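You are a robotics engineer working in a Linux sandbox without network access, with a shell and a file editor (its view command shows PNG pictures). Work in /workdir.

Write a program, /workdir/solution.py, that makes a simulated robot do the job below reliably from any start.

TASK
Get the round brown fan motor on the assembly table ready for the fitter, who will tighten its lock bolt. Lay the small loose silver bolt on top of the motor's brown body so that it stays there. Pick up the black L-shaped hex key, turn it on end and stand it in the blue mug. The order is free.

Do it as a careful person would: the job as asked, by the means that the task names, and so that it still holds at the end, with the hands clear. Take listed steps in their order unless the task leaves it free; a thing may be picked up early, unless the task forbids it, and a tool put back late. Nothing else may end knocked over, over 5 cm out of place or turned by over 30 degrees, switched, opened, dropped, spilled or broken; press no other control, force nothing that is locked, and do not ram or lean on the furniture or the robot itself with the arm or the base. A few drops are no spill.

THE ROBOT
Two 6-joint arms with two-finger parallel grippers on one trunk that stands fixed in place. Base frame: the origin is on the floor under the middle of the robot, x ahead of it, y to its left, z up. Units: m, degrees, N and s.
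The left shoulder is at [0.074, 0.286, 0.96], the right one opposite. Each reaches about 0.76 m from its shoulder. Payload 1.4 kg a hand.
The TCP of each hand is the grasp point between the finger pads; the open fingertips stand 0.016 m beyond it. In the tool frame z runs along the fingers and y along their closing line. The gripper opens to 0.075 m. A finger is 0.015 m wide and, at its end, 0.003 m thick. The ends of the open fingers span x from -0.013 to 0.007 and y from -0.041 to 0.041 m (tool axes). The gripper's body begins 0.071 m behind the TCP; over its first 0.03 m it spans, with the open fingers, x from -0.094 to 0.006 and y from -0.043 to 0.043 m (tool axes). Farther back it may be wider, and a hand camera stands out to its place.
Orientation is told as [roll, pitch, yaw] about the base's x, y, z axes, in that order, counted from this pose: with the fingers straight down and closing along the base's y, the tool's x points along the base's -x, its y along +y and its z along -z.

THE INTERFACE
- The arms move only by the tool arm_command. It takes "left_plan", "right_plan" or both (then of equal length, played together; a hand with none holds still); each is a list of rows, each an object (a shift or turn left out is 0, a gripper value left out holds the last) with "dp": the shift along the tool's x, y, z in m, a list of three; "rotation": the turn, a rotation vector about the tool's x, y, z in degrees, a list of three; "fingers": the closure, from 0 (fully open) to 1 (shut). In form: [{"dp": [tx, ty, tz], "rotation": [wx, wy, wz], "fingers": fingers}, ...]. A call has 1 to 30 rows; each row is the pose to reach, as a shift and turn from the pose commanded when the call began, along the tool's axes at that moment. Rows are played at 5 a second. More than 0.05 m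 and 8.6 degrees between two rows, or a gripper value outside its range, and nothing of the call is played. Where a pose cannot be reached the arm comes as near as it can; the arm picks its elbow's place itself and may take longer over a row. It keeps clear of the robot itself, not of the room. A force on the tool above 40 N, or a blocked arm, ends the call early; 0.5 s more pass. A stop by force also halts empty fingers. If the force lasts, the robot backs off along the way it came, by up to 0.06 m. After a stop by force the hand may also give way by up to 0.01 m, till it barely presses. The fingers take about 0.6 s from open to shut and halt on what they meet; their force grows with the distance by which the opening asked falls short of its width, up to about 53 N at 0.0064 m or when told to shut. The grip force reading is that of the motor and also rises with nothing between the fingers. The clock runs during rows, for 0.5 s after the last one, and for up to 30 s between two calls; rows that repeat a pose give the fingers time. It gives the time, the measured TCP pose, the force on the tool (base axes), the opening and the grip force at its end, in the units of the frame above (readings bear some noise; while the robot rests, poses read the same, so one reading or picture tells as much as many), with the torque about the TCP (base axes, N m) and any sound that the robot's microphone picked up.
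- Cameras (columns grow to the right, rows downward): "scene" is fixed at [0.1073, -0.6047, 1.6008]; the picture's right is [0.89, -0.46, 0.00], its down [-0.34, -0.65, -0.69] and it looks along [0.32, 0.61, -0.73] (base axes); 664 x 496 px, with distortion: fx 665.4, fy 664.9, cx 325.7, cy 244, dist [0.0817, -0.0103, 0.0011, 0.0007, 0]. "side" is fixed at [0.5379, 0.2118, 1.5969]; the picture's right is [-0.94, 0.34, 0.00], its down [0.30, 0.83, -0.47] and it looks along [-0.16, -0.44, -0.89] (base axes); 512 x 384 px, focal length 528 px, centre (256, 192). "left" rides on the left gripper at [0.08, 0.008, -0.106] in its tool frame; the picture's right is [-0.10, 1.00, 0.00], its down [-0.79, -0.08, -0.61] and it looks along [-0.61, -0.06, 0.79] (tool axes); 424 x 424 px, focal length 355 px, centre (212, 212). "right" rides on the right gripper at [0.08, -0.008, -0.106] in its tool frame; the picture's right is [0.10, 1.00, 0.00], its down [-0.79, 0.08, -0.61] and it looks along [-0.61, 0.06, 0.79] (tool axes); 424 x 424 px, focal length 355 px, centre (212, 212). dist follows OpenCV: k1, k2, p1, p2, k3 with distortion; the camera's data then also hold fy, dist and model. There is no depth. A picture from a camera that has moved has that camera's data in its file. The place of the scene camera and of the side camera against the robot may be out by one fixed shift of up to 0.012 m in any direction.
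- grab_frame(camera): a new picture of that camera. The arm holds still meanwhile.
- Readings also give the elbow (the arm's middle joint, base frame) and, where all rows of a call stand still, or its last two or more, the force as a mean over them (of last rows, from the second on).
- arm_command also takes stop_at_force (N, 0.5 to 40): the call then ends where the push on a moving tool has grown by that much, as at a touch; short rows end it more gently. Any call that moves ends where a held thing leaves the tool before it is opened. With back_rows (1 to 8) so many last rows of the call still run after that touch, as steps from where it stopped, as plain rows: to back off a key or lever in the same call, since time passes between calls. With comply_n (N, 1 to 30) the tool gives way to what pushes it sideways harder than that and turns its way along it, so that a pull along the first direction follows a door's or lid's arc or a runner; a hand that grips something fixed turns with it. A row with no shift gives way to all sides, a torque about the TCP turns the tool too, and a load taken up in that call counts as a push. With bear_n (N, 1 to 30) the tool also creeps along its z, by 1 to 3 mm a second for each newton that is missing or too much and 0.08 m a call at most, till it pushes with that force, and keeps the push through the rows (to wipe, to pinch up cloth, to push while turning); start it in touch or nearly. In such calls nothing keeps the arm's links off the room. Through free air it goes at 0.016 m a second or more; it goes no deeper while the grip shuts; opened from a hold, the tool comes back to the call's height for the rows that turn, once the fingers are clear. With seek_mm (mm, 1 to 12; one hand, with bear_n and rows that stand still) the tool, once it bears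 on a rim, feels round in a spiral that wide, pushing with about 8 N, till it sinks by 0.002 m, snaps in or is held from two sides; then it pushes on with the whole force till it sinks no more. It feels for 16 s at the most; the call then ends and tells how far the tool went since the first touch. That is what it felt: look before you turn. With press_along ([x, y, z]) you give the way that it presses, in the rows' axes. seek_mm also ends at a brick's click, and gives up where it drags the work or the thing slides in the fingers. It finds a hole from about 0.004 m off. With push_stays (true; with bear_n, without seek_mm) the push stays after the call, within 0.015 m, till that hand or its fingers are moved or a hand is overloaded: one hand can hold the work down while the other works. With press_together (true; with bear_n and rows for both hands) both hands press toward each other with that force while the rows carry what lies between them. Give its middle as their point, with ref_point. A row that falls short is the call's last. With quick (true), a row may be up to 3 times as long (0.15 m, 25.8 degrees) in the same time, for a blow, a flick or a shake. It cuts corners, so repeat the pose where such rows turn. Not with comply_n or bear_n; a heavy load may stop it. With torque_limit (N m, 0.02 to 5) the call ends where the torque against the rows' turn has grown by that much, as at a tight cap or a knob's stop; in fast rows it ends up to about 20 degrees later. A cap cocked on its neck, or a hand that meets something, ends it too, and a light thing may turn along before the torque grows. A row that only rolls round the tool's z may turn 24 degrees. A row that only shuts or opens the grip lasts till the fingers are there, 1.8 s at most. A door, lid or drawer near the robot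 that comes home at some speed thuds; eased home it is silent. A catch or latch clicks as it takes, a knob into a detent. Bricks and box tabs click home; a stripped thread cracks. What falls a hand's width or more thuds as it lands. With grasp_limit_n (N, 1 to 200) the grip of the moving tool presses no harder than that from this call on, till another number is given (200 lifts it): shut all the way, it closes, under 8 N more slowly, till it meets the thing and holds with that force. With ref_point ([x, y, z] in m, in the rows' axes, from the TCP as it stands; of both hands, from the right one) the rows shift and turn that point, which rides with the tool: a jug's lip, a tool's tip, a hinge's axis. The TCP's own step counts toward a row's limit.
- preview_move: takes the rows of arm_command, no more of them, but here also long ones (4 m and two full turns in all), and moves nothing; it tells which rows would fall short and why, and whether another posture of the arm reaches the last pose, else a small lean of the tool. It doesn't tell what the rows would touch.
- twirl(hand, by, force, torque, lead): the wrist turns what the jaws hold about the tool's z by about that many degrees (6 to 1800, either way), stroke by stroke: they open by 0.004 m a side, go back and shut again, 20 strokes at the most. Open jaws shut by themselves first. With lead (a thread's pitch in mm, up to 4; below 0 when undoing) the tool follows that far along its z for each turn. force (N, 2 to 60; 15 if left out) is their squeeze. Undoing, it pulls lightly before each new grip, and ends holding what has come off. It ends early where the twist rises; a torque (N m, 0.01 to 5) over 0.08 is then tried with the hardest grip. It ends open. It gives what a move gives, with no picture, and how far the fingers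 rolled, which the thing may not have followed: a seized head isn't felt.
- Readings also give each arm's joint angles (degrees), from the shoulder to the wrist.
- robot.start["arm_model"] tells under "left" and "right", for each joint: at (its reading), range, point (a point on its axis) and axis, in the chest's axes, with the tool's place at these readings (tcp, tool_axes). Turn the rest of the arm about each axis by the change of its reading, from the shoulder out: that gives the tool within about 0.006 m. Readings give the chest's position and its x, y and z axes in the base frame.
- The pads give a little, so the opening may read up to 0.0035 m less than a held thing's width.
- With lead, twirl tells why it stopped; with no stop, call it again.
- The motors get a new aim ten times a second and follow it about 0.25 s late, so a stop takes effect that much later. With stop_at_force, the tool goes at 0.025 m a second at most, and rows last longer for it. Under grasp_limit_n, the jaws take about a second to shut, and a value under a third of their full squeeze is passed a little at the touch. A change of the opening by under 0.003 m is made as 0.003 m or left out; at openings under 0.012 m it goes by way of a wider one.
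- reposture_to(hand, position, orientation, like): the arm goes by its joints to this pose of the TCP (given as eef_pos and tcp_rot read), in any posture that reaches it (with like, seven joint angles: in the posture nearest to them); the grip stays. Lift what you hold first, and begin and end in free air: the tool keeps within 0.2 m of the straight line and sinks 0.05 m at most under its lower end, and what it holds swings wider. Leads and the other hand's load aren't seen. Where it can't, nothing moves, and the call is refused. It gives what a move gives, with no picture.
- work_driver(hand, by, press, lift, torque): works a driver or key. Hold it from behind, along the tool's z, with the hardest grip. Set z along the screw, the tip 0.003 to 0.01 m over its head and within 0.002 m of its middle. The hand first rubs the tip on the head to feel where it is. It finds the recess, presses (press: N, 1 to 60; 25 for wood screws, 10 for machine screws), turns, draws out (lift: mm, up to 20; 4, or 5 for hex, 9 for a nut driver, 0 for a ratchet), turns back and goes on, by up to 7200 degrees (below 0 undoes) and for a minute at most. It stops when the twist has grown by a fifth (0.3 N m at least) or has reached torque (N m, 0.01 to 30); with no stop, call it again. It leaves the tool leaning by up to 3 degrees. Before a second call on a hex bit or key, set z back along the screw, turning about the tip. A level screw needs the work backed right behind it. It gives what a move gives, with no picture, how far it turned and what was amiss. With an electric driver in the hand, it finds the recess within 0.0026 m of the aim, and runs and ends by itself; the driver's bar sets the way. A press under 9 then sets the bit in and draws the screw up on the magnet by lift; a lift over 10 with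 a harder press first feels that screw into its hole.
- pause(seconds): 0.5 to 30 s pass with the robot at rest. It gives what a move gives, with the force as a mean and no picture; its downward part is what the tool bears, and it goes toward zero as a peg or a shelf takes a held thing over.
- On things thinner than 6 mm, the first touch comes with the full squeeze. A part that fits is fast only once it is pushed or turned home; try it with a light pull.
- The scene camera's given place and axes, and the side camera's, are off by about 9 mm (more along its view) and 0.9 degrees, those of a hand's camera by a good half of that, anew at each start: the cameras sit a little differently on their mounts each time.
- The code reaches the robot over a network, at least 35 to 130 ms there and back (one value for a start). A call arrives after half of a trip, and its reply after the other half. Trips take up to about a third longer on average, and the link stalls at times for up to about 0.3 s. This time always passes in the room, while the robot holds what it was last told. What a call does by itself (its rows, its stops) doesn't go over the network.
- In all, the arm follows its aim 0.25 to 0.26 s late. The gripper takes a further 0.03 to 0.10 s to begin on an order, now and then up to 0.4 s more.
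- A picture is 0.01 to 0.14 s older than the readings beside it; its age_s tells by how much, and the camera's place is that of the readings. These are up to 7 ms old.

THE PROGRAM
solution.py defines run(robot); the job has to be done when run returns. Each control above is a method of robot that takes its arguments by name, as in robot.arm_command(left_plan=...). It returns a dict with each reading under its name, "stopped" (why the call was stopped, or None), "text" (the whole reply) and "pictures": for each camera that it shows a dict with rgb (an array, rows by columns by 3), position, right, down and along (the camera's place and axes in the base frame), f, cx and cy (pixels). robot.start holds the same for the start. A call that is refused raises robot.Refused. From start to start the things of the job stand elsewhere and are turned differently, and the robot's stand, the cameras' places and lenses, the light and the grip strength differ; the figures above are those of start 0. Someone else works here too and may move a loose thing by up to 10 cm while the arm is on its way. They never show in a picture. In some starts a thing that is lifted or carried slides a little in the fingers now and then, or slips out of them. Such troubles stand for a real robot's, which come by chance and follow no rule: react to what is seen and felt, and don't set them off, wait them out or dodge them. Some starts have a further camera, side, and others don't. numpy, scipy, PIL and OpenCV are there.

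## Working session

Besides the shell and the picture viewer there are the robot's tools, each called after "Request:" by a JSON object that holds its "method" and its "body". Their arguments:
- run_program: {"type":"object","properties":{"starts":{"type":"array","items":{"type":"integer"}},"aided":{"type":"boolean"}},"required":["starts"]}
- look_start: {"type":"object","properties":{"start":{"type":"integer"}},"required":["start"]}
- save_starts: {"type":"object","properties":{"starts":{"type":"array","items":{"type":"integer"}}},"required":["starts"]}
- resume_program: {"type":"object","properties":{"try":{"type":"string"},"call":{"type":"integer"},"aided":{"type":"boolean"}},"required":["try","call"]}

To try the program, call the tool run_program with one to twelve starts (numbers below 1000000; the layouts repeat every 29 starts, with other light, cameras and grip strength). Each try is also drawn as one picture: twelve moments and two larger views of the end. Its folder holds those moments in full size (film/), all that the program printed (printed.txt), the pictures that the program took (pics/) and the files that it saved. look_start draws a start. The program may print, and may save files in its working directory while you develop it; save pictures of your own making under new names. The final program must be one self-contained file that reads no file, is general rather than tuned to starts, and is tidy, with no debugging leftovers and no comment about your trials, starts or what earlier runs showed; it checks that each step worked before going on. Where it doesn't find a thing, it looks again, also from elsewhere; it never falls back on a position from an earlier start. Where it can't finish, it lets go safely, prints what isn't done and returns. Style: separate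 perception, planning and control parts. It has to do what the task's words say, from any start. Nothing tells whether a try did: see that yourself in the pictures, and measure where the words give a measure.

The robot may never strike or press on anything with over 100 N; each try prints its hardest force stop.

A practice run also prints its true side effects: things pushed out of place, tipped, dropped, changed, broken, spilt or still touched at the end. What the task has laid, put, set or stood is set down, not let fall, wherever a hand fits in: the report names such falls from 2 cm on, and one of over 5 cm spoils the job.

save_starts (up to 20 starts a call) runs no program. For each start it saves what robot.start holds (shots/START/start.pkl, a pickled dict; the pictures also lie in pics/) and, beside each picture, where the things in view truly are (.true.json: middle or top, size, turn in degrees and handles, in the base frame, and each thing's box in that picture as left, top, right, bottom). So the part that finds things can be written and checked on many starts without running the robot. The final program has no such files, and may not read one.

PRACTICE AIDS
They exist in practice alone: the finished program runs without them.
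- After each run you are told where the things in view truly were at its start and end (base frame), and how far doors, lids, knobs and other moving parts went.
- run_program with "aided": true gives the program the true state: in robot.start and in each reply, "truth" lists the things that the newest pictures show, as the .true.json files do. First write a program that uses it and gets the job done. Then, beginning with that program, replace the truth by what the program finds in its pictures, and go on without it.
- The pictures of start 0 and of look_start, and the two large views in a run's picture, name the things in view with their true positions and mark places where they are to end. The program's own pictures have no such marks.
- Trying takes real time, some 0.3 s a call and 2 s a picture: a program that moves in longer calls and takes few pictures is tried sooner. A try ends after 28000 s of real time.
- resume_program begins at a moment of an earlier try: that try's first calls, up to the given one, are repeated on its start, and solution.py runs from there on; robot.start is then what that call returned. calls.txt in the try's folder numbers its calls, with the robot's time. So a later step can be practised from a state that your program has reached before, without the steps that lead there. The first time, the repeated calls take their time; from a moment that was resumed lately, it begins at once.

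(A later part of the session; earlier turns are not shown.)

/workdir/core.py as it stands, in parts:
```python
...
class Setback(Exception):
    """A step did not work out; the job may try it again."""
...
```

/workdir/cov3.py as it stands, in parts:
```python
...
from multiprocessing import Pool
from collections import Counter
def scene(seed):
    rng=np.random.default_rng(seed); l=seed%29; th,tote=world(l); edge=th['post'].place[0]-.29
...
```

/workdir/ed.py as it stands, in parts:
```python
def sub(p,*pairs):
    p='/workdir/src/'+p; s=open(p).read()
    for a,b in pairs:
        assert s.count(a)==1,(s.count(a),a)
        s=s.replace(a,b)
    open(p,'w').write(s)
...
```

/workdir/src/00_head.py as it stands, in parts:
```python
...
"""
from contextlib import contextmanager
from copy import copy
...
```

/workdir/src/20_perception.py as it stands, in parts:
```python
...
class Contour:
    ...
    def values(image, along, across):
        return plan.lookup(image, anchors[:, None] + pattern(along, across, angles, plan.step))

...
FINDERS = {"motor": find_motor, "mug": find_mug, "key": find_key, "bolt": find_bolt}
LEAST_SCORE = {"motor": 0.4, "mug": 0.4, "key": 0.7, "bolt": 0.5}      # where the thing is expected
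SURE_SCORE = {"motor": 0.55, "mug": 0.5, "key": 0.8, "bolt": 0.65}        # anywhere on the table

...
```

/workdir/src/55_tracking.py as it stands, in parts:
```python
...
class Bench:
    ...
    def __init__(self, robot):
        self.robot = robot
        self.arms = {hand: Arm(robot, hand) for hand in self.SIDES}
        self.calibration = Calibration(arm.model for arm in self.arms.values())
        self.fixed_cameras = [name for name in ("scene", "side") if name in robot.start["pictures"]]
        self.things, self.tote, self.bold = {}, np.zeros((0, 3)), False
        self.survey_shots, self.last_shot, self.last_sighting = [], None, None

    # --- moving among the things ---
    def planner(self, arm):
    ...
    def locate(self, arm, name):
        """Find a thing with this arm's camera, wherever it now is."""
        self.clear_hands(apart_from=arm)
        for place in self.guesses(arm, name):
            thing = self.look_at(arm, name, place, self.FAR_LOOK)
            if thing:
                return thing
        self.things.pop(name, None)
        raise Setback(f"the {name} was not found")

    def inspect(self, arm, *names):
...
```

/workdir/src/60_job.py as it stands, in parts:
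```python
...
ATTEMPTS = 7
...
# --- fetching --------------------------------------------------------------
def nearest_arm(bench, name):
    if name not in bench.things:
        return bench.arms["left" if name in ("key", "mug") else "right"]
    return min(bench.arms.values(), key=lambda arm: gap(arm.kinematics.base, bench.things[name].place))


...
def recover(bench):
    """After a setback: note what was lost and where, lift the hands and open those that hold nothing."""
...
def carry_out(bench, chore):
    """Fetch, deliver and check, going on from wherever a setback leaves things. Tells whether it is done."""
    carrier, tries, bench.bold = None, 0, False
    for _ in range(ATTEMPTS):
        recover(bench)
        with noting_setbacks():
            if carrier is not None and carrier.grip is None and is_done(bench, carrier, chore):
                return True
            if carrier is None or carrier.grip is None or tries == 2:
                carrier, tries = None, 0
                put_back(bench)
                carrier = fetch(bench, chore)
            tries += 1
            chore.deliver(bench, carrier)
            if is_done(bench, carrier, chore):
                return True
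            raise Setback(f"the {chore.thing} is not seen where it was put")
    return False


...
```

```bash
cd /workdir && for n in key bolt motor mug; do echo == $n; cat runs/0{15,16,17,18,19,20,21}_start*/trace.txt 2>/dev/null | grep -E "^[0-9]+ glance (left|right) $n \[" | sed -E 's/.* s([0-9]\.[0-9]+).*/\1/' | sort -n | awk '{b=int($1*20)/20; c[b]++} END{for(k in c) print k, c[k]}' | sort -n | tr '\n' ';'; echo; done; grep -E "glance (left|right) key \[.* s0\.[78]" runs/0{15,16,17,18,19,20,21}_start*/trace.txt | cut -c1-170 | head -30; cat ev2.py | head -50
```

```text
== key
0.7 22;0.75 3;0.8 1;0.85 1;0.9 3;0.95 8;1 247;
== bolt
0.55 1;0.6 1;0.7 2;0.75 2;0.8 3;0.85 5;0.9 10;0.95 13;1 108;
== motor
0.6 5;0.65 5;0.7 12;0.75 27;0.8 52;0.85 30;0.9 47;0.95 11;
== mug
0.55 1;0.7 1;0.75 8;0.8 36;0.85 62;0.9 54;0.95 81;1 26;
runs/015_start159/trace.txt:61 glance right key [0.438 0.202 0.783] h-56 s0.82 err[0. 3. 1.] (0.332 0.086 0.912 y56 l15) mis19 n5 t2
runs/016_start167/trace.txt:33 glance left key [0.408 0.097 0.783] h124 s0.89 err[-3.  5.  1.] (0.393 0.155 0.924 y-23 l12) mis12 n4 t2
runs/021_start266/trace.txt:107 glance right key [0.624 0.289 0.783] h-0 s0.76 err[691. 711. 781.] (0.423 0.223 0.856 y55 l50) mis46 n5 t2
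runs/021_start266/trace.txt:155 glance left key [ 0.421 -0.335  0.783] h90 s0.73 err[488.  87. 781.] (0.365 -0.240 0.887 y-60 l50) mis47 n6 t2
runs/021_start266/trace.txt:211 glance left key [0.745 0.168 0.783] h5 s0.76 err[812. 590. 781.] (0.538 0.105 0.894 y-21 l25) mis47 n7 t2
runs/021_start266/trace.txt:215 glance left key [0.824 0.074 0.783] h-114 s0.74 err[890. 496. 781.] (0.617 0.196 0.931 y-10 l35) mis49 n8 t2
runs/021_start266/trace.txt:219 glance left key [0.83  0.047 0.783] h-165 s0.73 err[897. 469. 781.] (0.626 0.092 0.911 y-20 l39) mis49 n9 t2
runs/021_start266/trace.txt:223 glance left key [0.856 0.15  0.783] h150 s0.74 err[922. 572. 781.] (0.607 0.099 0.909 y-19 l39) mis52 n9 t2
runs/021_start266/trace.txt:227 glance left key [0.842 0.021 0.783] h-166 s0.74 err[908. 443. 781.] (0.609 0.125 0.909 y-17 l39) mis53 n10 t2
runs/021_start266/trace.txt:236 glance left key [0.737 0.17  0.783] h4 s0.71 err[803. 592. 781.] (0.540 0.101 0.900 y-22 l26) mis54 n11 t2
runs/021_start266/trace.txt:282 glance left key [ 0.418 -0.33   0.783] h88 s0.72 err[484.  91. 781.] (0.367 -0.243 0.888 y-60 l51) mis54 n12 t2
runs/021_start266/trace.txt:338 glance left key [0.737 0.168 0.783] h3 s0.71 err[804. 589. 781.] (0.540 0.107 0.897 y-21 l25) mis54 n13 t2
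runs/021_start266/trace.txt:348 glance left key [0.752 0.032 0.783] h3 s0.70 err[819. 454. 781.] (0.539 0.103 0.899 y-21 l25) mis54 n13 t2
runs/021_start266/trace.txt:358 glance left key [0.734 0.168 0.783] h5 s0.70 err[801. 590. 781.] (0.541 0.103 0.900 y-21 l26) mis55 n13 t2
runs/021_start266/trace.txt:362 glance left key [0.826 0.072 0.783] h-115 s0.74 err[893. 494. 781.] (0.612 0.197 0.930 y-10 l35) mis56 n14 t2
runs/021_start266/trace.txt:457 glance left key [0.743 0.168 0.783] h2 s0.74 err[810. 590. 781.] (0.545 0.111 0.893 y-21 l25) mis63 n16 t2
runs/021_start266/trace.txt:556 glance left key [0.743 0.17  0.783] h2 s0.73 err[809. 592. 781.] (0.540 0.105 0.895 y-21 l25) mis65 n16 t2
runs/021_start266/trace.txt:566 glance left key [0.739 0.167 0.783] h5 s0.71 err[805. 589. 781.] (0.541 0.105 0.898 y-21 l25) mis67 n16 t2
runs/021_start266/trace.txt:570 glance left key [0.828 0.074 0.783] h-116 s0.70 err[895. 496. 781.] (0.617 0.196 0.929 y-10 l35) mis67 n17 t2
runs/021_start266/trace.txt:622 glance left key [0.743 0.168 0.783] h2 s0.76 err[810. 590. 781.] (0.544 0.108 0.893 y-21 l25) mis68 n18 t2
runs/021_start266/trace.txt:677 glance left key [0.739 0.168 0.783] h3 s0.72 err[805. 590. 781.] (0.544 0.108 0.896 y-21 l25) mis69 n18 t2
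runs/021_start266/trace.txt:681 glance left key [0.83  0.074 0.783] h-115 s0.73 err[897. 496. 781.] (0.615 0.194 0.927 y-11 l35) mis69 n19 t2
runs/021_start266/trace.txt:690 glance left key [0.737 0.171 0.783] h3 s0.70 err[803. 593. 781.] (0.541 0.101 0.901 y-21 l26) mis70 n20 t2
runs/021_start266/trace.txt:788 glance left key [0.74  0.04  0.783] h-7 s0.71 err[807. 462. 781.] (0.539 0.105 0.896 y-21 l25) mis70 n21 t2
runs/021_start266/trace.txt:792 glance left key [0.84  0.046 0.783] h-165 s0.71 err[907. 468. 781.] (0.614 0.095 0.916 y-20 l40) mis71 n22 t2
runs/021_start266/trace.txt:796 glance left key [0.837 0.047 0.783] h-163 s0.72 err[904. 469. 781.] (0.622 0.097 0.914 y-19 l40) mis72 n22 t2
runs/021_start266/trace.txt:800 glance left key [0.838 0.045 0.783] h-165 s0.73 err[904. 467. 781.] (0.618 0.096 0.911 y-19 l39) mis73 n22 t2
import sys,glob,sv,os,lib
from core import *
ims=[]
for r in sorted(sum((glob.glob(f'runs/{a}*') for a in sys.argv[2:]),[])):
    if not os.path.exists(r+'/shots.pkl'): continue
    for d in sv.shots(r[5:]):
        if d['name'] not in('bolt_on_motor','motor') or not d['found'] or d.get('confirm') or d['opening']<.07: continue
        v=sv.view(d); t=Thing('x',d['found'][0]); T=d.get('truth',{})
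        if 'bolt' not in T: continue
        tr=T['bolt'][0][2]>.80; e=bolt_on_motor(v,t)
        if tr!=(sys.argv[1]=='T'): continue
        c=v.camera.project(t.place+UP*.057); S=.17/v.pixel_size(t.place+UP*.057); k=250/S
        M=np.array([[k,0,125-k*c[0]],[0,k,125-k*c[1]]]); im=cv2.warpAffine(d['rgb'],M,(250,250),flags=cv2.INTER_CUBIC)
        for u in v.camera.project(t.place+np.r_[ring(MOTOR_FLAT_RADIUS,.061,24),ring(.008,.115,6)]): cv2.circle(im,tuple(np.rint(M@np.r_[u,1]).astype(int)),1,(0,255,0),-1)
        cv2.putText(im,f"{r.split('start')[1]}:{d['i']} {e:.2f}",(2,14),0,.5,(255,255,0),1); ims.append((e if tr else -e,im))
ims.sort(key=lambda x:x[0]); print(len(ims),[round(abs(e),2) for e,_ in ims]); lib.mont([i for _,i in ims[:12]],6,'view/a.png')grep: runs/018_start*/trace.txt: No such file or directory
```

```bash
cd /workdir && cat src/40_planning.py
```

```text
# ---------------------------------------------------------------------------
# Planning
# ---------------------------------------------------------------------------
HOVER = 0.06      # height from which the hand comes down on a thing


class Obstacle:
    """Upright cylinders of one radius and height, standing on the table."""

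    def __init__(self, name, places, radius, height):
        self.name, self.radius, self.top = name, radius, TABLE_Z + height
        self.places = cKDTree(np.atleast_2d(places)[:, :2])

    def distance(self, points):
        """Distance of each point, negative inside; far from the obstacle it is a lower bound."""
        outside = np.maximum(np.maximum(self.places.mins - points[..., :2], points[..., :2] - self.places.maxes), 0)
        beside, above = np.hypot(outside[..., 0], outside[..., 1]) - self.radius, points[..., 2] - self.top
        if self.places.n > 1:
            near = np.maximum(beside, above) < 0.08
            beside[near] = self.places.query(points[near][:, :2])[0] - self.radius
        return np.hypot(np.maximum(beside, 0), np.maximum(above, 0)) + np.minimum(np.maximum(beside, above), 0)


ROBOT_BODY = (Obstacle("trunk", np.column_stack(combinations([0.05], np.arange(-0.42, 0.43, 0.04))), 0.115, 0.085),
              Obstacle("shoulders", [[0.06, -0.30], [0.06, 0.30]], 0.065, 0.25))


def obstacles_of(things, tote_cells, bold):
    """All that the arms have to keep clear of; what is only guessed at gets less room if bold.

    Guessed at are the mug's handle, which may point anywhere, the key, which may stand in the mug unless
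    it is known to be elsewhere, the stores to the left of the post, and the ends of the tote.
    """
    obstacles, doubt = [Obstacle("table", [0.0, 0.0], 2.0, 0.0)], 0.025 * bold
    if "motor" in things:
        obstacles += [Obstacle("motor", things["motor"].place, MOTOR_RADIUS, MOTOR_HEIGHT),
                      Obstacle("shaft", things["motor"].place, SHAFT_RADIUS, SHAFT_HEIGHT)]
    if "mug" in things:
        obstacles += [Obstacle("mug", things["mug"].place, MUG_RADIUS, MUG_HEIGHT),
                      Obstacle("handle", things["mug"].place, MUG_HANDLE_REACH - doubt, MUG_HEIGHT - 0.01)]
        if "key" not in things:
            obstacles.append(Obstacle("standing key", things["mug"].place, MUG_RADIUS + 0.01, KEY_LONG + 0.008))
    obstacles += [Obstacle(name, points_of(things[name]), 0.008, 0.008) for name in ("key", "bolt") if name in things]
    if "post" in things:
        stores = things["post"].place[:2] + np.column_stack(combinations(np.arange(-0.18, 0.0, 0.04), np.arange(0.15, 0.4, 0.04)))
        obstacles += [Obstacle("post", things["post"].place, 0.8 * POST_SIDE, 1.0),
                      Obstacle("stores", stores, 0.09 - doubt, STORES_HEIGHT),
                      Obstacle("back stores", stores + [0.15, 0.02], 0.09 - doubt, 1.0)]
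    if len(tote_cells):
        unseen = 0.05 if bold else 0.2
        xs = np.arange(tote_cells[:, 0].min() - unseen, tote_cells[:, 0].max() + unseen, 0.015)
        obstacles.append(Obstacle("tote", np.column_stack(combinations(xs, np.unique(tote_cells[:, 1]))), 0.025, TOTE_HEIGHT))
    return obstacles


def finger_spheres(opening):
    """Spheres (x, y, z, radius) that fill the two fingers, in the tool frame."""
    spheres = []
    for share in (0.05, 0.25, 0.5, 0.75, 1.0):
        radius = 0.003 + 0.011 * share
        for x in np.linspace(TIP_X[1] - radius, TIP_X[0] - 0.09 * share + radius, 1 + round(3 * share)):
            spheres += [[x, side * (opening / 2 + radius), TIP_Z - 0.086 * share, radius] for side in (-1, 1)]
    return np.array(spheres)


HAND_SPHERES = np.array([[x, y, -0.09, 0.022] for x in (-0.074, -0.044, -0.014) for y in (-0.025, 0.025)]
                        + [[-0.044, 0.0, -0.125, 0.036], [0.01, 0.0, -0.13, 0.012],
                           [0.045, 0.0, -0.122, 0.012], [0.084, 0.0, -0.112, 0.019]])


def arm_spheres(posture):
    """Centres and radii of spheres that fill the arm from its shoulder to its wrist."""
    _, shoulder, elbow, knuckle, wrist, _ = np.moveaxis(posture.pivots, -2, 0)
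    centres = ([wrist, wrist + 0.04 * posture.directions[..., 4, :]]
               + [knuckle + share * (elbow - knuckle) for share in (0.0, 0.25, 0.5, 0.75)]
               + [elbow + share * (shoulder - elbow) for share in (0.0, 0.3, 0.6)])
    return np.stack(centres, -2), np.full(len(centres), 0.045)


class Planner:
    """Rates poses of one arm by reach and clearance, and finds routes between them."""
    LEAST_SLACK, GOOD_SLACK = 4.0, 14.0
    LEAST_CLEARANCE, GOOD_CLEARANCE = 0.004, 0.030
    CEILING = TABLE_Z + 0.25      # for the TCP, so that the wrist stays under the shelf

    def __init__(self, kinematics, mount, obstacles, opening, load=None):
        self.kinematics, self.mount, self.obstacles = kinematics, mount, obstacles
        self.opening, self.load = opening, np.zeros((0, 4)) if load is None else load

    def holding(self, opening, taken, load=None):
        """The planner for a hand with this opening, at or with the thing named."""
        return Planner(self.kinematics, self.mount, [each for each in self.obstacles if each.name != taken], opening, load)

    def ratings(self, pose, touching=()):
        """For reach, clearance and height: 1 with room to spare, 0 at the least that will do.

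        The fingers may come near the things named.
        """
        axes = pose.axes
        posture = self.kinematics.posture(pose.point, axes)
        fingers = np.r_[finger_spheres(self.opening), self.load]
        own = np.r_[fingers, HAND_SPHERES]
        centres, radii = arm_spheres(posture)
        centres = np.concatenate([pose.point[..., None, :] + own[:, :3] @ np.swapaxes(axes, -1, -2), centres], -2)
        radii = np.r_[own[:, 3], radii]
        clearance = np.min([(part.distance(centres[..., :len(own), :]) - own[:, 3]).min(-1) for part in ROBOT_BODY], axis=0)
        for obstacle in self.obstacles:
            first = len(fingers) if obstacle.name in touching else 0
            clearance = np.minimum(clearance, (obstacle.distance(centres[..., first:, :]) - radii[first:]).min(-1))
        return np.minimum(np.stack([(posture.slack - self.LEAST_SLACK) / (self.GOOD_SLACK - self.LEAST_SLACK),
                                    (clearance - self.LEAST_CLEARANCE) / (self.GOOD_CLEARANCE - self.LEAST_CLEARANCE),
                                    (self.CEILING - pose.point[..., 2]) / 0.005], -1), 1.0)

    def rating(self, pose, touching=()):
        return self.ratings(pose, touching).min(-1)

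    def rating_of_descent(self, pose, height, touching=()):
        return np.minimum.reduce([self.rating(pose.raised(share * height), touching) for share in (0.0, 0.5, 1.0)])

    def rating_of_grip(self, grip, pose=None):
        """Rating of taking a thing from the table, or of laying it down at another pose."""
        return self.holding(grip.opening, grip.thing.name).rating_of_descent(pose or grip.pose, HOVER, touching=("table",))

    def headroom(self, pose, height):
        """How far the hand can rise straight up towards this height above the table."""
        rises = np.linspace(0.0, max(TABLE_Z + height - pose.point[2], 0.0), 20)
        slack = self.kinematics.posture(pose.point + rises[:, None] * UP, np.tile(pose.axes, (len(rises), 1, 1))).slack
        return rises[np.minimum.accumulate(slack) >= min(slack[0], 0.0)].max()

    def route(self, start, goal):
        """Waypoints of the shortest of the safest ways to a pose, or None.

        A way may begin in a tight place, but it may not get any tighter, nor tight again.
        """
        first, last = self.ratings(start), self.ratings(goal)
        ends = np.minimum(np.minimum(first, last), 0.9)
        best, best_value = None, -np.inf
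        for waypoints in self.route_choices(start, goal):
            ratings = np.r_[[first], self.ratings(Pose.along([start, *waypoints], 0.012, 4.0))]
            gained = np.minimum(np.maximum.accumulate(ratings), np.minimum(last, 0.0))
            dip = (ends - ratings).max()
            value = -max(dip, 0.0) - len(ratings) / 300
            if (ratings > gained - 0.1).all() and value > best_value:
                best, best_value = waypoints, value
                if len(waypoints) == 1 and dip < 0.05:
                    break
        return best

    def route_choices(self, start, goal):
        def over(pose, height, lean, pull):
            point = np.r_[pose.point[:2], max(pose.point[2], TABLE_Z + height)]
            return Pose(point - pull * level(self.kinematics.facing(point)), pose.yaw, max(pose.lean, lean))

        yield [goal]
        for height, lean, pull in zip(*combinations([0.10, 0.16, 0.21], [0.0, 20.0, 40.0], [0.0, 0.07, 0.16])):
            first, last = over(start, height, lean, pull), over(goal, height, lean, pull)
            yield from ([first, goal], [last, goal], [first, last, goal])
            middle = Pose((first.point + last.point) / 2, (first.yaw + last.yaw) / 2, max(first.lean, last.lean))
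            yield [first, replace(middle, yaw=self.kinematics.facing(middle.point)), last, goal]

    def sight_line(self, row):
        """Direction, in the tool frame, of the ray through the middle of a picture row."""
        line = self.mount.axes @ [0.0, (row - self.mount.centre[1]) / self.mount.focal[1], 1.0]
        return line / np.linalg.norm(line)

    def look_pose(self, target, distance, row, yaw, lean):
        """The pose nearest to the one asked for from which the camera sees a target in this row, or None."""
        yaws, leans, distances = combinations(yaw + np.arange(-120.0, 121.0, 10.0), np.arange(-10.0, 56.0, 5.0),
                                              distance * np.array([1.0, 1.15, 1.3, 1.6]))
        poses = Pose.carrying(self.mount.position + distances[:, None] * self.sight_line(row), target,
                              self.kinematics.unwound(yaws, target), leans)
        rating = self.rating(poses) - 9 * (poses.point[:, 2] < TABLE_Z + 0.035)
        choice = best_of(rating, np.abs(yaws - yaw) / 120 + np.abs(leans - lean) / 60 + distances / distance - 1)
        return None if choice is None else poses[choice[0]]


def best_of(rating, cost):
    """Index and worth of the best of some choices, or None if none of them will do."""
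    worth = np.where(rating >= 0, np.sqrt(np.abs(rating)) - cost, -np.inf)
    index = int(np.argmax(worth))
    return (index, float(worth[index])) if np.isfinite(worth[index]) else None


@dataclass
class Grip:
    """How a lying thing is taken: the pose, the opening before, the widths expected after, and how good that is."""
    thing: Thing
    pose: Pose
    opening: float
    least_width: float
    greatest_width: float
    worth: float = 0.0

    @property
    def leeway(self):
        """How much the pads may miss sideways of the closing line; a grip across a shaft may sit anywhere along it."""
        return 0.002 * (self.opening == NARROW_OPENING)

    @property
    def load(self):
        """Spheres (x, y, z, radius) that fill the held thing, in the tool frame."""
        points = (points_of(self.thing) - self.pose.point) @ self.pose.axes
        return np.column_stack([points, np.full(len(points), 0.004)])


NARROW_OPENING, WIDE_OPENING = 0.026, 0.060


def pinch_point(lean, height):
    """The middle of the finger pads, in the tool frame, at this height when the tips touch the table."""
    heights = PAD_CORNERS @ tool_axes(0.0, lean)[2]
    lowest = int(np.argmin(heights))
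    edges = slice(lowest, None, -1), slice(lowest, None)
    return np.mean([[np.interp(heights[lowest] + height, heights[edge], values) for values in PAD_CORNERS[edge].T]
                    for edge in edges], axis=0)


def pinch(planner, thing, place, yaw, lean):
    return Pose.carrying(pinch_point(lean, REST_HEIGHT[thing.name]), place, planner.kinematics.unwound(yaw, place), lean)


def grip_across(planner, thing, place, yaw, lean, cost):
    """A grip across the bolt's shank or a leg of the key, which runs through the place along yaw."""
    return Grip(thing, pinch(planner, thing, place, yaw, lean), NARROW_OPENING, 0.0012, 0.013, -cost)


def pose_like(grip, planner, thing):
    """The pose of the same grip on the thing lying otherwise; its place and heading may be arrays."""
    swing = thing.heading - grip.thing.heading
    point = thing.place + turned(turn(np.multiply.outer(swing, UP)), grip.pose.point - grip.thing.place)
    return Pose(point, planner.kinematics.unwound(grip.pose.yaw + swing, point), grip.pose.lean + 0 * swing)


def grip_like(grip, planner, thing):
    """The same grip on the thing as it is now seen; either end of the bolt will do."""
    if thing.name == "bolt":
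        thing = replace(thing, heading=grip.thing.heading + wrap(2 * (thing.heading - grip.thing.heading)) / 2)
    return replace(grip, thing=thing, pose=pose_like(grip, planner, thing))


# --- bolt ------------------------------------------------------------------
BOLT_RELEASE, BOLT_SEAT_RADIUS = 0.046, 0.028


def bolt_grips(planner, bolt):
    """Grips on the bolt's two ends, from which it can be laid down at any lean."""
    return [Grip(bolt, pinch(planner, bolt, bolt.place, bolt.heading + across, lean),
                 WIDE_OPENING, 0.028, 0.041, -abs(lean - 10) / 80)
            for across, lean in zip(*combinations([-90.0, 90.0], np.arange(-20.0, 26.0, 5.0)))]


def plan_bolt_seat(planner, motor, grip):
    """The pose that lays the held bolt on the flat top of the motor, across the near side of the shaft."""
    facing = planner.kinematics.facing(motor.place)
    yaws, leans = combinations(facing + np.arange(-90.0, 91.0, 10.0), np.arange(10.0, 66.0, 2.5))
    seats = motor.place + UP * (MOTOR_HEIGHT + BOLT_AXIS_HEIGHT) - BOLT_SEAT_RADIUS * level(yaws)
    poses = Pose.carrying(grip.load[:, :3].mean(0), seats, yaws, leans)
    rating = planner.holding(BOLT_RELEASE, "bolt").rating_of_descent(poses, HOVER, touching=("motor", "shaft"))
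    choice = best_of(rating, np.abs(yaws - facing) / 200 + np.abs(leans - 30) / 100)
    return choice and (poses[choice[0]], choice[1])


# --- key -------------------------------------------------------------------
KEY_RELEASE, KEY_ENTRY_HEIGHT = 0.014, 0.10
KEY_HOLD_FROM_TIP, KEY_HOLD_FROM_CORNER = 0.011, 0.016
KEY_AHEAD_AT_RIM = 0.019      # of the mug's axis, so that the key has little way to tip


def key_grips(planner, key):
    """Grips near one end of the long leg, which runs on towards the camera. The corner is the better foot."""
    return [grip_across(planner, key, key.place + hold * level(key.heading), key.heading + swing, lean,
                        cost + abs(lean + 8) / 100)
            for hold, swing, cost in ((KEY_LONG - KEY_HOLD_FROM_TIP, 0.0, 0.0), (KEY_HOLD_FROM_CORNER, 180.0, 0.25))
            for lean in np.arange(-28.0, 13.0, 4.0)]


def plan_key_stand(planner, mug, grip):
    """The pose that stands the held key on the mug's floor, tilted a little and close to the far rim."""
    facing = planner.kinematics.facing(mug.place)
    yaws, tilts, backs = combinations(facing + np.arange(-90.0, 91.0, 10.0), np.arange(12.0, 25.0, 3.0), [0.0, 0.008, 0.016])
    leans = grip.pose.lean + 90.0 - tilts
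    corner, *_, tip, _, short_tip = grip.load[:, :3]
    foot = tip if np.linalg.norm(tip) > np.linalg.norm(corner) else 0.6 * corner + 0.4 * short_tip
    ahead = KEY_AHEAD_AT_RIM - backs - (MUG_HEIGHT - MUG_FLOOR) * np.tan(np.radians(tilts))
    poses = Pose.carrying(foot, mug.place + UP * (MUG_FLOOR + KEY_RADIUS) + ahead[:, None] * level(yaws), yaws, leans)
    rating = planner.holding(KEY_RELEASE, "key").rating_of_descent(poses, KEY_ENTRY_HEIGHT, touching=("mug", "handle"))
    choice = best_of(rating - 9 * ((leans > 80) | (ahead < -0.02)),
                     np.abs(yaws - facing) / 200 + (tilts - 12) / 40 + backs / 0.04)
    return choice and (poses[choice[0]], choice[1])


# --- both ------------------------------------------------------------------
GRIPS = {"bolt": bolt_grips, "key": key_grips}
SEATS = {"bolt": plan_bolt_seat, "key": plan_key_stand}


def plan_grip(planner, thing, holder, wherever=False):
    """The best grip from which the thing can be set on or into its holder; wherever: if it lay just right."""
    def worth(grip, rating, seat_worth):
        return grip.worth + min(np.sqrt(rating), seat_worth) + 0.2 * (seat_worth - 1)

    rated = [(grip, 1.0 if wherever else planner.rating_of_grip(grip)) for grip in GRIPS[thing.name](planner, thing)]
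    best = None
    for grip, rating in sorted((pair for pair in rated if pair[1] >= 0), key=lambda pair: -worth(*pair, 1.0)):
        if best and best.worth > worth(grip, rating, 1.0) - 0.05:
            break
        seat = SEATS[thing.name](planner, holder, grip)
        if seat and (best is None or worth(grip, rating, seat[1]) > best.worth):
            best = replace(grip, worth=worth(grip, rating, seat[1]))
    return best


def spare_grips(planner, thing):
    """The best few of all the grips by which a thing can be lifted."""
    holds = [(thing.heading, 0.0, 0.0)]
    if thing.name == "key":
        holds = [(thing.heading, share * KEY_LONG, abs(share - 0.4) / 3) for share in (0.2, 0.4, 0.6, 0.85)]
        holds.append((thing.heading + 90.0 * thing.side, 0.65 * KEY_SHORT, 0.3))
    grips = [grip_across(planner, thing, thing.place + hold * level(heading), heading + swing, lean, cost + abs(lean - 5) / 150)
             for heading, hold, cost in holds for swing in (0.0, 180.0) for lean in np.arange(-20.0, 51.0, 10.0)]
    rated = [(grip, planner.rating_of_grip(grip)) for grip in grips + bolt_grips(planner, thing) * (thing.name == "bolt")]
    grips = [replace(grip, worth=grip.worth + np.sqrt(rating)) for grip, rating in rated if rating >= 0]
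    return sorted(grips, key=lambda grip: -grip.worth)[:6]


def free_spots(planner, grip, bare_cells):
    """Ways for a thing to lie on bare table so that this arm can take it with such a grip, and their ratings.

    Spots well in from the table's edge are the better ones.
    """
    xs, ys, headings = combinations(*(np.arange(low, high, 0.03) for low, high in WORK_AREA), np.arange(0.0, 360.0, 20.0))
    spots = replace(grip.thing, place=np.column_stack([xs, ys, np.full(len(xs), grip.thing.place[2])]), heading=headings)
    points = points_of(spots)
    room = np.min([obstacle.distance(points).min(1) for obstacle in planner.obstacles
                   if obstacle.name not in ("table", grip.thing.name)], axis=0)
    free = (room > 0.025) & (cKDTree(bare_cells).query(points, distance_upper_bound=0.008)[0].max(1) < 1)
    spots = replace(spots, place=spots.place[free], heading=headings[free])
    from_edge = points[free, :, 0].min(1) - bare_cells[:, 0].min(initial=WORK_AREA[0][1])
    rating = np.minimum.reduce([planner.rating_of_grip(grip, pose_like(grip, planner, spots)),
                                (room[free] - 0.02) / 0.03, 0.6 + from_edge / 0.12])
    return replace(spots, place=spots.place[rating > 0], heading=spots.heading[rating > 0]), rating[rating > 0]


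def plan_put_back(planner, grip, near, bare_cells):
    """The pose and the spot for laying the held thing down close by, or else where it was taken."""
    spots, ratings = free_spots(planner, grip, bare_cells)
    if len(ratings) == 0:
        return grip.pose, grip.thing
    poses = pose_like(grip, planner, spots)
    index, _ = best_of(ratings, np.linalg.norm(poses.point - near.point, axis=1) + np.abs(poses.yaw - near.yaw) / 900)
    return poses[index], replace(spots, place=spots.place[index], heading=spots.heading[index])


def plan_shift(planners, thing, holder, bare_cells):
    """The arm, its grip, its last pose and the spot by which a thing is best laid anew for a good grip."""
    spares = [(arm, grip) for arm, planner in planners.items() for grip in spare_grips(planner, thing)]
    best, best_worth = None, -np.inf
    for next_planner in planners.values():
        wanted = plan_grip(next_planner, thing, holder, wherever=True)
        spots, ratings = free_spots(next_planner, wanted, bare_cells) if wanted else (None, [])
        for arm, grip in spares if len(ratings) else ():
            poses = pose_like(grip, planners[arm], spots)
            choice = best_of(np.minimum(ratings, planners[arm].rating_of_grip(grip, poses)),
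                             np.linalg.norm(poses.point - grip.pose.point, axis=1) + np.abs(poses.yaw - grip.pose.yaw) / 900
                             + 0.15 * (planners[arm] is not next_planner) - grip.worth - wanted.worth)
            if choice and choice[1] > best_worth:
                index, best_worth = choice
                best = arm, grip, poses[index], replace(thing, place=spots.place[index], heading=spots.heading[index])
    return best
```

```bash
cd /workdir && cat > e.py <<'EOF'
from ed import *
sub('00_head.py',("from contextlib import contextmanager","from collections import Counter\nfrom contextlib import contextmanager"))
sub('20_perception.py',('''LEAST_SCORE = {"motor": 0.4, "mug": 0.4, "key": 0.7, "bolt": 0.5}      # where the thing is expected
SURE_SCORE = {"motor": 0.55, "mug": 0.5, "key": 0.8, "bolt": 0.65}        # anywhere on the table''',
'''LEAST_SCORE = {"motor": 0.4, "mug": 0.4, "key": 0.79, "bolt": 0.5}       # where the thing is expected
SURE_SCORE = {"motor": 0.55, "mug": 0.5, "key": 0.83, "bolt": 0.65}      # anywhere on the table'''))
sub('55_tracking.py',("        self.survey_shots, self.last_shot, self.last_sighting = [], None, None\n",
"        self.survey_shots, self.last_shot, self.last_sighting = [], None, None\n        self.vain_searches = Counter()\n"),
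("        self.things.pop(name, None)\n        raise Setback(f\"the {name} was not found\")","        self.things.pop(name, None)\n        self.vain_searches[name] += 1\n        raise Setback(f\"the {name} was not found\")"))
sub('60_job.py',('''def nearest_arm(bench, name):
    if name not in bench.things:
        return bench.arms["left" if name in ("key", "mug") else "right"]
''','''def nearest_arm(bench, name):
    """The arm nearest to a thing; the arms take turns in searching for one whose place is not known."""
    if name not in bench.things:
        return list(bench.arms.values())[bench.vain_searches[name] % 2]
'''),
('''    carrier, tries, bench.bold = None, 0, False
    for _ in range(ATTEMPTS):
        recover(bench)
''','''    carrier, tries, bench.bold = None, 0, False
    bench.vain_searches.clear()
    for _ in range(ATTEMPTS):
        if any(count >= len(bench.arms) for count in bench.vain_searches.values()):
            break
        recover(bench)
'''))
EOF
python3 e.py && python3 build.py dev && cat ev.py | head -40
```

```text
import sys,glob,sv,os
from core import *
out={}
for r in sorted(sum((glob.glob(f'runs/{a}*') for a in sys.argv[1:]),[])):
    if not os.path.exists(r+'/shots.pkl'): continue
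    for d in sv.shots(r[5:]):
        if d['name'] not in('key_in_mug','mug','bolt_on_motor','motor') or not d['found'] or d.get('confirm') or d['opening']<.07: continue
        v=sv.view(d); mug='mug' in d['name']; t=Thing('x',d['found'][0]); T=d.get('truth',{}); o='key' if mug else 'bolt'; h='mug' if mug else 'motor'
        if o not in T: continue
        tr=T[o][0][2]>.80 and gap(T[o][0],t.place)<.09
        e=(key_in_mug if mug else bolt_on_motor)(v,t)
        out.setdefault((h,bool(tr)),[]).append((round(e,2),r.split('start')[1]+':'+str(d['i'])))
for k,v in out.items(): v.sort(reverse=not k[1]); print(k,len(v),v[:8])
```

Request:
{"method": "run_program", "body": {"starts": [290,292,293,294,297,298,299,301,302,304,305,307], "aided": true}}

```text
start 290: the program ran to its end; ended at 130 s after 100 calls; force stops 0; side effects: none; picture: runs/022_start290/film.png
truly, at the start (base frame, m): mounting bolt middle [0.499, -0.289, 0.784], turned 179.0 degrees; fan motor middle [0.469, -0.188, 0.837], turned 175.0 degrees; hex key middle [0.413, -0.058, 0.782], turned 179.0 degrees; enamel mug middle [0.615, -0.009, 0.82], turned 70.0 degrees
truly, at the end (base frame, m): mounting bolt middle [0.533, -0.152, 0.839], turned -72.0 degrees; fan motor middle [0.549, -0.147, 0.837], turned 173.0 degrees; hex key middle [0.624, -0.018, 0.826], turned -162.0 degrees; bale of parts middle [0.516, 0.567, 0.871], turned -93.0 degrees

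start 292: the program ran to its end; ended at 133 s after 98 calls; force stops 0; side effects: none; picture: runs/022_start292/film.png
truly, at the start (base frame, m): mounting bolt middle [0.385, -0.265, 0.784], turned 4.0 degrees; fan motor middle [0.39, 0.019, 0.837], turned -13.0 degrees; hex key middle [0.377, 0.283, 0.782], turned -22.0 degrees; mug top [0.555, 0.151, 0.784], turned 75.0 degrees; enamel mug middle [0.559, 0.165, 0.82], turned 75.0 degrees
truly, at the end (base frame, m): mounting bolt middle [0.421, 0.041, 0.839], turned 131.0 degrees; fan motor middle [0.439, 0.053, 0.837], turned -14.0 degrees; hex key middle [0.585, 0.151, 0.82], turned -12.0 degrees; mug top [0.555, 0.151, 0.784], turned 75.0 degrees; bale of parts middle [0.516, 0.617, 0.871], turned -93.0 degrees; parts tote middle [0.487, -0.696, 0.85], turned -91.0 degrees

start 293: the program ran to its end; ended at 198 s after 150 calls; force stops 0; side effects: none; picture: runs/022_start293/film.png
truly, at the start (base frame, m): mounting bolt middle [0.415, -0.302, 0.784], turned 48.0 degrees; fan motor middle [0.431, -0.167, 0.837], turned -170.0 degrees; hex key middle [0.391, 0.188, 0.782], turned 8.0 degrees; mug top [0.472, 0.061, 0.784], turned -25.0 degrees; enamel mug middle [0.486, 0.055, 0.82], turned -25.0 degrees; parts tote middle [0.532, -0.75, 0.85], turned -91.0 degrees
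truly, at the end (base frame, m): mounting bolt middle [0.405, -0.173, 0.839], turned 106.0 degrees; fan motor middle [0.431, -0.167, 0.837], turned -169.0 degrees; hex key middle [0.494, 0.048, 0.831], turned 180.0 degrees; mug top [0.472, 0.061, 0.784], turned -25.0 degrees; bale of parts middle [0.516, 0.517, 0.871], turned -93.0 degrees; parts tote middle [0.532, -0.75, 0.85], turned -91.0 degrees
Setback: the key is no longer where it was

start 294: the program ran to its end; ended at 129 s after 99 calls; force stops 0; side effects: none; picture: runs/022_start294/film.png
truly, at the start (base frame, m): mounting bolt middle [0.421, -0.377, 0.784], turned 117.0 degrees; fan motor middle [0.617, -0.257, 0.837], turned 173.0 degrees; hex key middle [0.407, -0.04, 0.782], turned -38.0 degrees; enamel mug middle [0.553, 0.129, 0.82], turned 144.0 degrees
truly, at the end (base frame, m): mounting bolt middle [0.595, -0.257, 0.839], turned 95.0 degrees; fan motor middle [0.617, -0.257, 0.837], turned 173.0 degrees; hex key middle [0.578, 0.137, 0.831], turned -129.0 degrees; bale of parts middle [0.516, 0.567, 0.871], turned -93.0 degrees

start 297: the program ran to its end; ended at 155 s after 115 calls; force stops 0; side effects: none; picture: runs/022_start297/film.png
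truly, at the start (base frame, m): mounting bolt middle [0.394, -0.294, 0.784], turned 140.0 degrees; fan motor middle [0.577, -0.017, 0.837], turned -135.0 degrees; hex key middle [0.44, 0.052, 0.782], turned -92.0 degrees; mug top [0.545, 0.18, 0.784], turned 9.0 degrees; enamel mug middle [0.56, 0.182, 0.82], turned 9.0 degrees; parts tote middle [0.537, -0.713, 0.85], turned -91.0 degrees
truly, at the end (base frame, m): mounting bolt middle [0.56, -0.026, 0.839], turned 117.0 degrees; fan motor middle [0.577, -0.017, 0.837], turned -135.0 degrees; hex key middle [0.576, 0.183, 0.82], turned 27.0 degrees; mug top [0.545, 0.18, 0.784], turned 9.0 degrees; bale of parts middle [0.566, 0.517, 0.871], turned -93.0 degrees; parts tote middle [0.537, -0.713, 0.85], turned -91.0 degrees
Setback: the key is no longer where it was

start 298: the program ran to its end; ended at 179 s after 139 calls; force stops 0; side effects: none; picture: runs/022_start298/film.png
truly, at the start (base frame, m): mounting bolt middle [0.34, -0.495, 0.784], turned 28.0 degrees; fan motor middle [0.475, -0.34, 0.837], turned -17.0 degrees; hex key middle [0.384, -0.006, 0.782], turned 175.0 degrees; mug top [0.581, 0.124, 0.784], turned -146.0 degrees; bale of parts middle [0.516, 0.567, 0.871], turned -93.0 degrees; enamel mug middle [0.569, 0.115, 0.82], turned -146.0 degrees
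truly, at the end (base frame, m): mounting bolt middle [0.449, -0.336, 0.839], turned 84.0 degrees; fan motor middle [0.475, -0.34, 0.837], turned -17.0 degrees; hex key middle [0.597, 0.14, 0.83], turned -132.0 degrees; mug top [0.581, 0.124, 0.784], turned -146.0 degrees; bale of parts middle [0.516, 0.567, 0.871], turned -93.0 degrees
Setback: the key is no longer where it was
Setback: the right arm was stopped: stopped in row 5 (right hand): the held thing left the tool; the commanded pose is now the measured one

start 299: the program ran to its end; ended at 140 s after 102 calls; force stops 0; side effects: none; picture: runs/022_start299/film.png
truly, at the start (base frame, m): mounting bolt middle [0.374, -0.397, 0.784], turned 90.0 degrees; fan motor middle [0.572, -0.231, 0.837], turned 29.0 degrees; hex key middle [0.35, -0.032, 0.782], turned 13.0 degrees; mug top [0.557, 0.089, 0.784], turned 11.0 degrees; enamel mug middle [0.572, 0.092, 0.82], turned 11.0 degrees
truly, at the end (base frame, m): mounting bolt middle [0.551, -0.233, 0.839], turned 94.0 degrees; fan motor middle [0.572, -0.231, 0.837], turned 29.0 degrees; hex key middle [0.577, 0.082, 0.831], turned 148.0 degrees; mug top [0.558, 0.088, 0.784], turned 11.0 degrees; bale of parts middle [0.516, 0.567, 0.871], turned -93.0 degrees

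start 301: the program ran to its end; ended at 129 s after 99 calls; force stops 0; side effects: none; picture: runs/022_start301/film.png
truly, at the start (base frame, m): mounting bolt middle [0.464, -0.374, 0.784], turned -107.0 degrees; fan motor middle [0.573, -0.084, 0.837], turned -177.0 degrees; hex key middle [0.338, -0.067, 0.782], turned 128.0 degrees; mug top [0.487, 0.156, 0.784], turned 110.0 degrees; enamel mug middle [0.482, 0.17, 0.82], turned 110.0 degrees; parts tote middle [0.487, -0.791, 0.85], turned -91.0 degrees
truly, at the end (base frame, m): mounting bolt middle [0.55, -0.093, 0.839], turned -67.0 degrees; fan motor middle [0.573, -0.084, 0.837], turned -177.0 degrees; hex key middle [0.501, 0.176, 0.831], turned -126.0 degrees; mug top [0.487, 0.156, 0.784], turned 110.0 degrees; bale of parts middle [0.516, 0.517, 0.871], turned -93.0 degrees; parts tote middle [0.487, -0.791, 0.85], turned -91.0 degrees

start 302: the program ran to its end; ended at 125 s after 97 calls; force stops 0; side effects: none; picture: runs/022_start302/film.png
truly, at the start (base frame, m): mounting bolt middle [0.296, -0.43, 0.784], turned -58.0 degrees; fan motor middle [0.459, -0.197, 0.837], turned 35.0 degrees; hex key middle [0.349, -0.002, 0.782], turned -69.0 degrees; mug top [0.514, -0.014, 0.784], turned 84.0 degrees; bale of parts middle [0.466, 0.517, 0.871], turned -93.0 degrees; enamel mug middle [0.516, 0.001, 0.82], turned 84.0 degrees
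truly, at the end (base frame, m): mounting bolt middle [0.438, -0.204, 0.839], turned -76.0 degrees; fan motor middle [0.459, -0.197, 0.837], turned 35.0 degrees; hex key middle [0.537, 0.0, 0.831], turned -138.0 degrees; bale of parts middle [0.466, 0.517, 0.871], turned -93.0 degrees

start 304: the program ran to its end; ended at 175 s after 139 calls; force stops 0; side effects: none; picture: runs/022_start304/film.png
truly, at the start (base frame, m): mounting bolt middle [0.387, -0.233, 0.784], turned 165.0 degrees; fan motor middle [0.531, -0.127, 0.837], turned 32.0 degrees; hex key middle [0.416, 0.196, 0.782], turned -175.0 degrees; mug top [0.563, 0.148, 0.784], turned 146.0 degrees; enamel mug middle [0.551, 0.156, 0.82], turned 146.0 degrees
truly, at the end (base frame, m): mounting bolt middle [0.51, -0.132, 0.839], turned 109.0 degrees; fan motor middle [0.531, -0.127, 0.837], turned 32.0 degrees; hex key middle [0.586, 0.143, 0.829], turned 174.0 degrees; mug top [0.563, 0.148, 0.784], turned 146.0 degrees; bale of parts middle [0.466, 0.567, 0.871], turned -93.0 degrees; parts tote middle [0.547, -0.7, 0.85], turned -91.0 degrees

start 305: the program ran to its end; ended at 132 s after 99 calls; force stops 0; side effects: none; picture: runs/022_start305/film.png
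truly, at the start (base frame, m): mounting bolt middle [0.444, -0.321, 0.784], turned 74.0 degrees; fan motor middle [0.522, -0.183, 0.837], turned 117.0 degrees; hex key middle [0.368, -0.088, 0.782], turned 88.0 degrees; mug top [0.389, 0.094, 0.784], turned -11.0 degrees; enamel mug middle [0.404, 0.091, 0.82], turned -11.0 degrees
truly, at the end (base frame, m): mounting bolt middle [0.503, -0.187, 0.839], turned 102.0 degrees; fan motor middle [0.522, -0.183, 0.837], turned 117.0 degrees; hex key middle [0.406, 0.113, 0.831], turned -122.0 degrees; mug top [0.389, 0.094, 0.784], turned -11.0 degrees; bale of parts middle [0.466, 0.567, 0.871], turned -93.0 degrees; parts tote middle [0.437, -0.84, 0.85], turned -91.0 degrees

start 307: the program ran to its end; ended at 144 s after 106 calls; force stops 0; side effects: none; picture: runs/022_start307/film.png
truly, at the start (base frame, m): mounting bolt middle [0.463, -0.109, 0.784], turned -125.0 degrees; fan motor middle [0.599, 0.009, 0.837], turned 160.0 degrees; hex key middle [0.437, 0.073, 0.782], turned 145.0 degrees; mug top [0.594, 0.177, 0.784], turned 43.0 degrees; enamel mug middle [0.605, 0.187, 0.82], turned 43.0 degrees
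truly, at the end (base frame, m): mounting bolt middle [0.583, -0.001, 0.839], turned -60.0 degrees; fan motor middle [0.599, 0.009, 0.837], turned 160.0 degrees; hex key middle [0.607, 0.174, 0.826], turned 167.0 degrees; mug top [0.594, 0.177, 0.784], turned 43.0 degrees; bale of parts middle [0.516, 0.567, 0.871], turned -93.0 degrees
```

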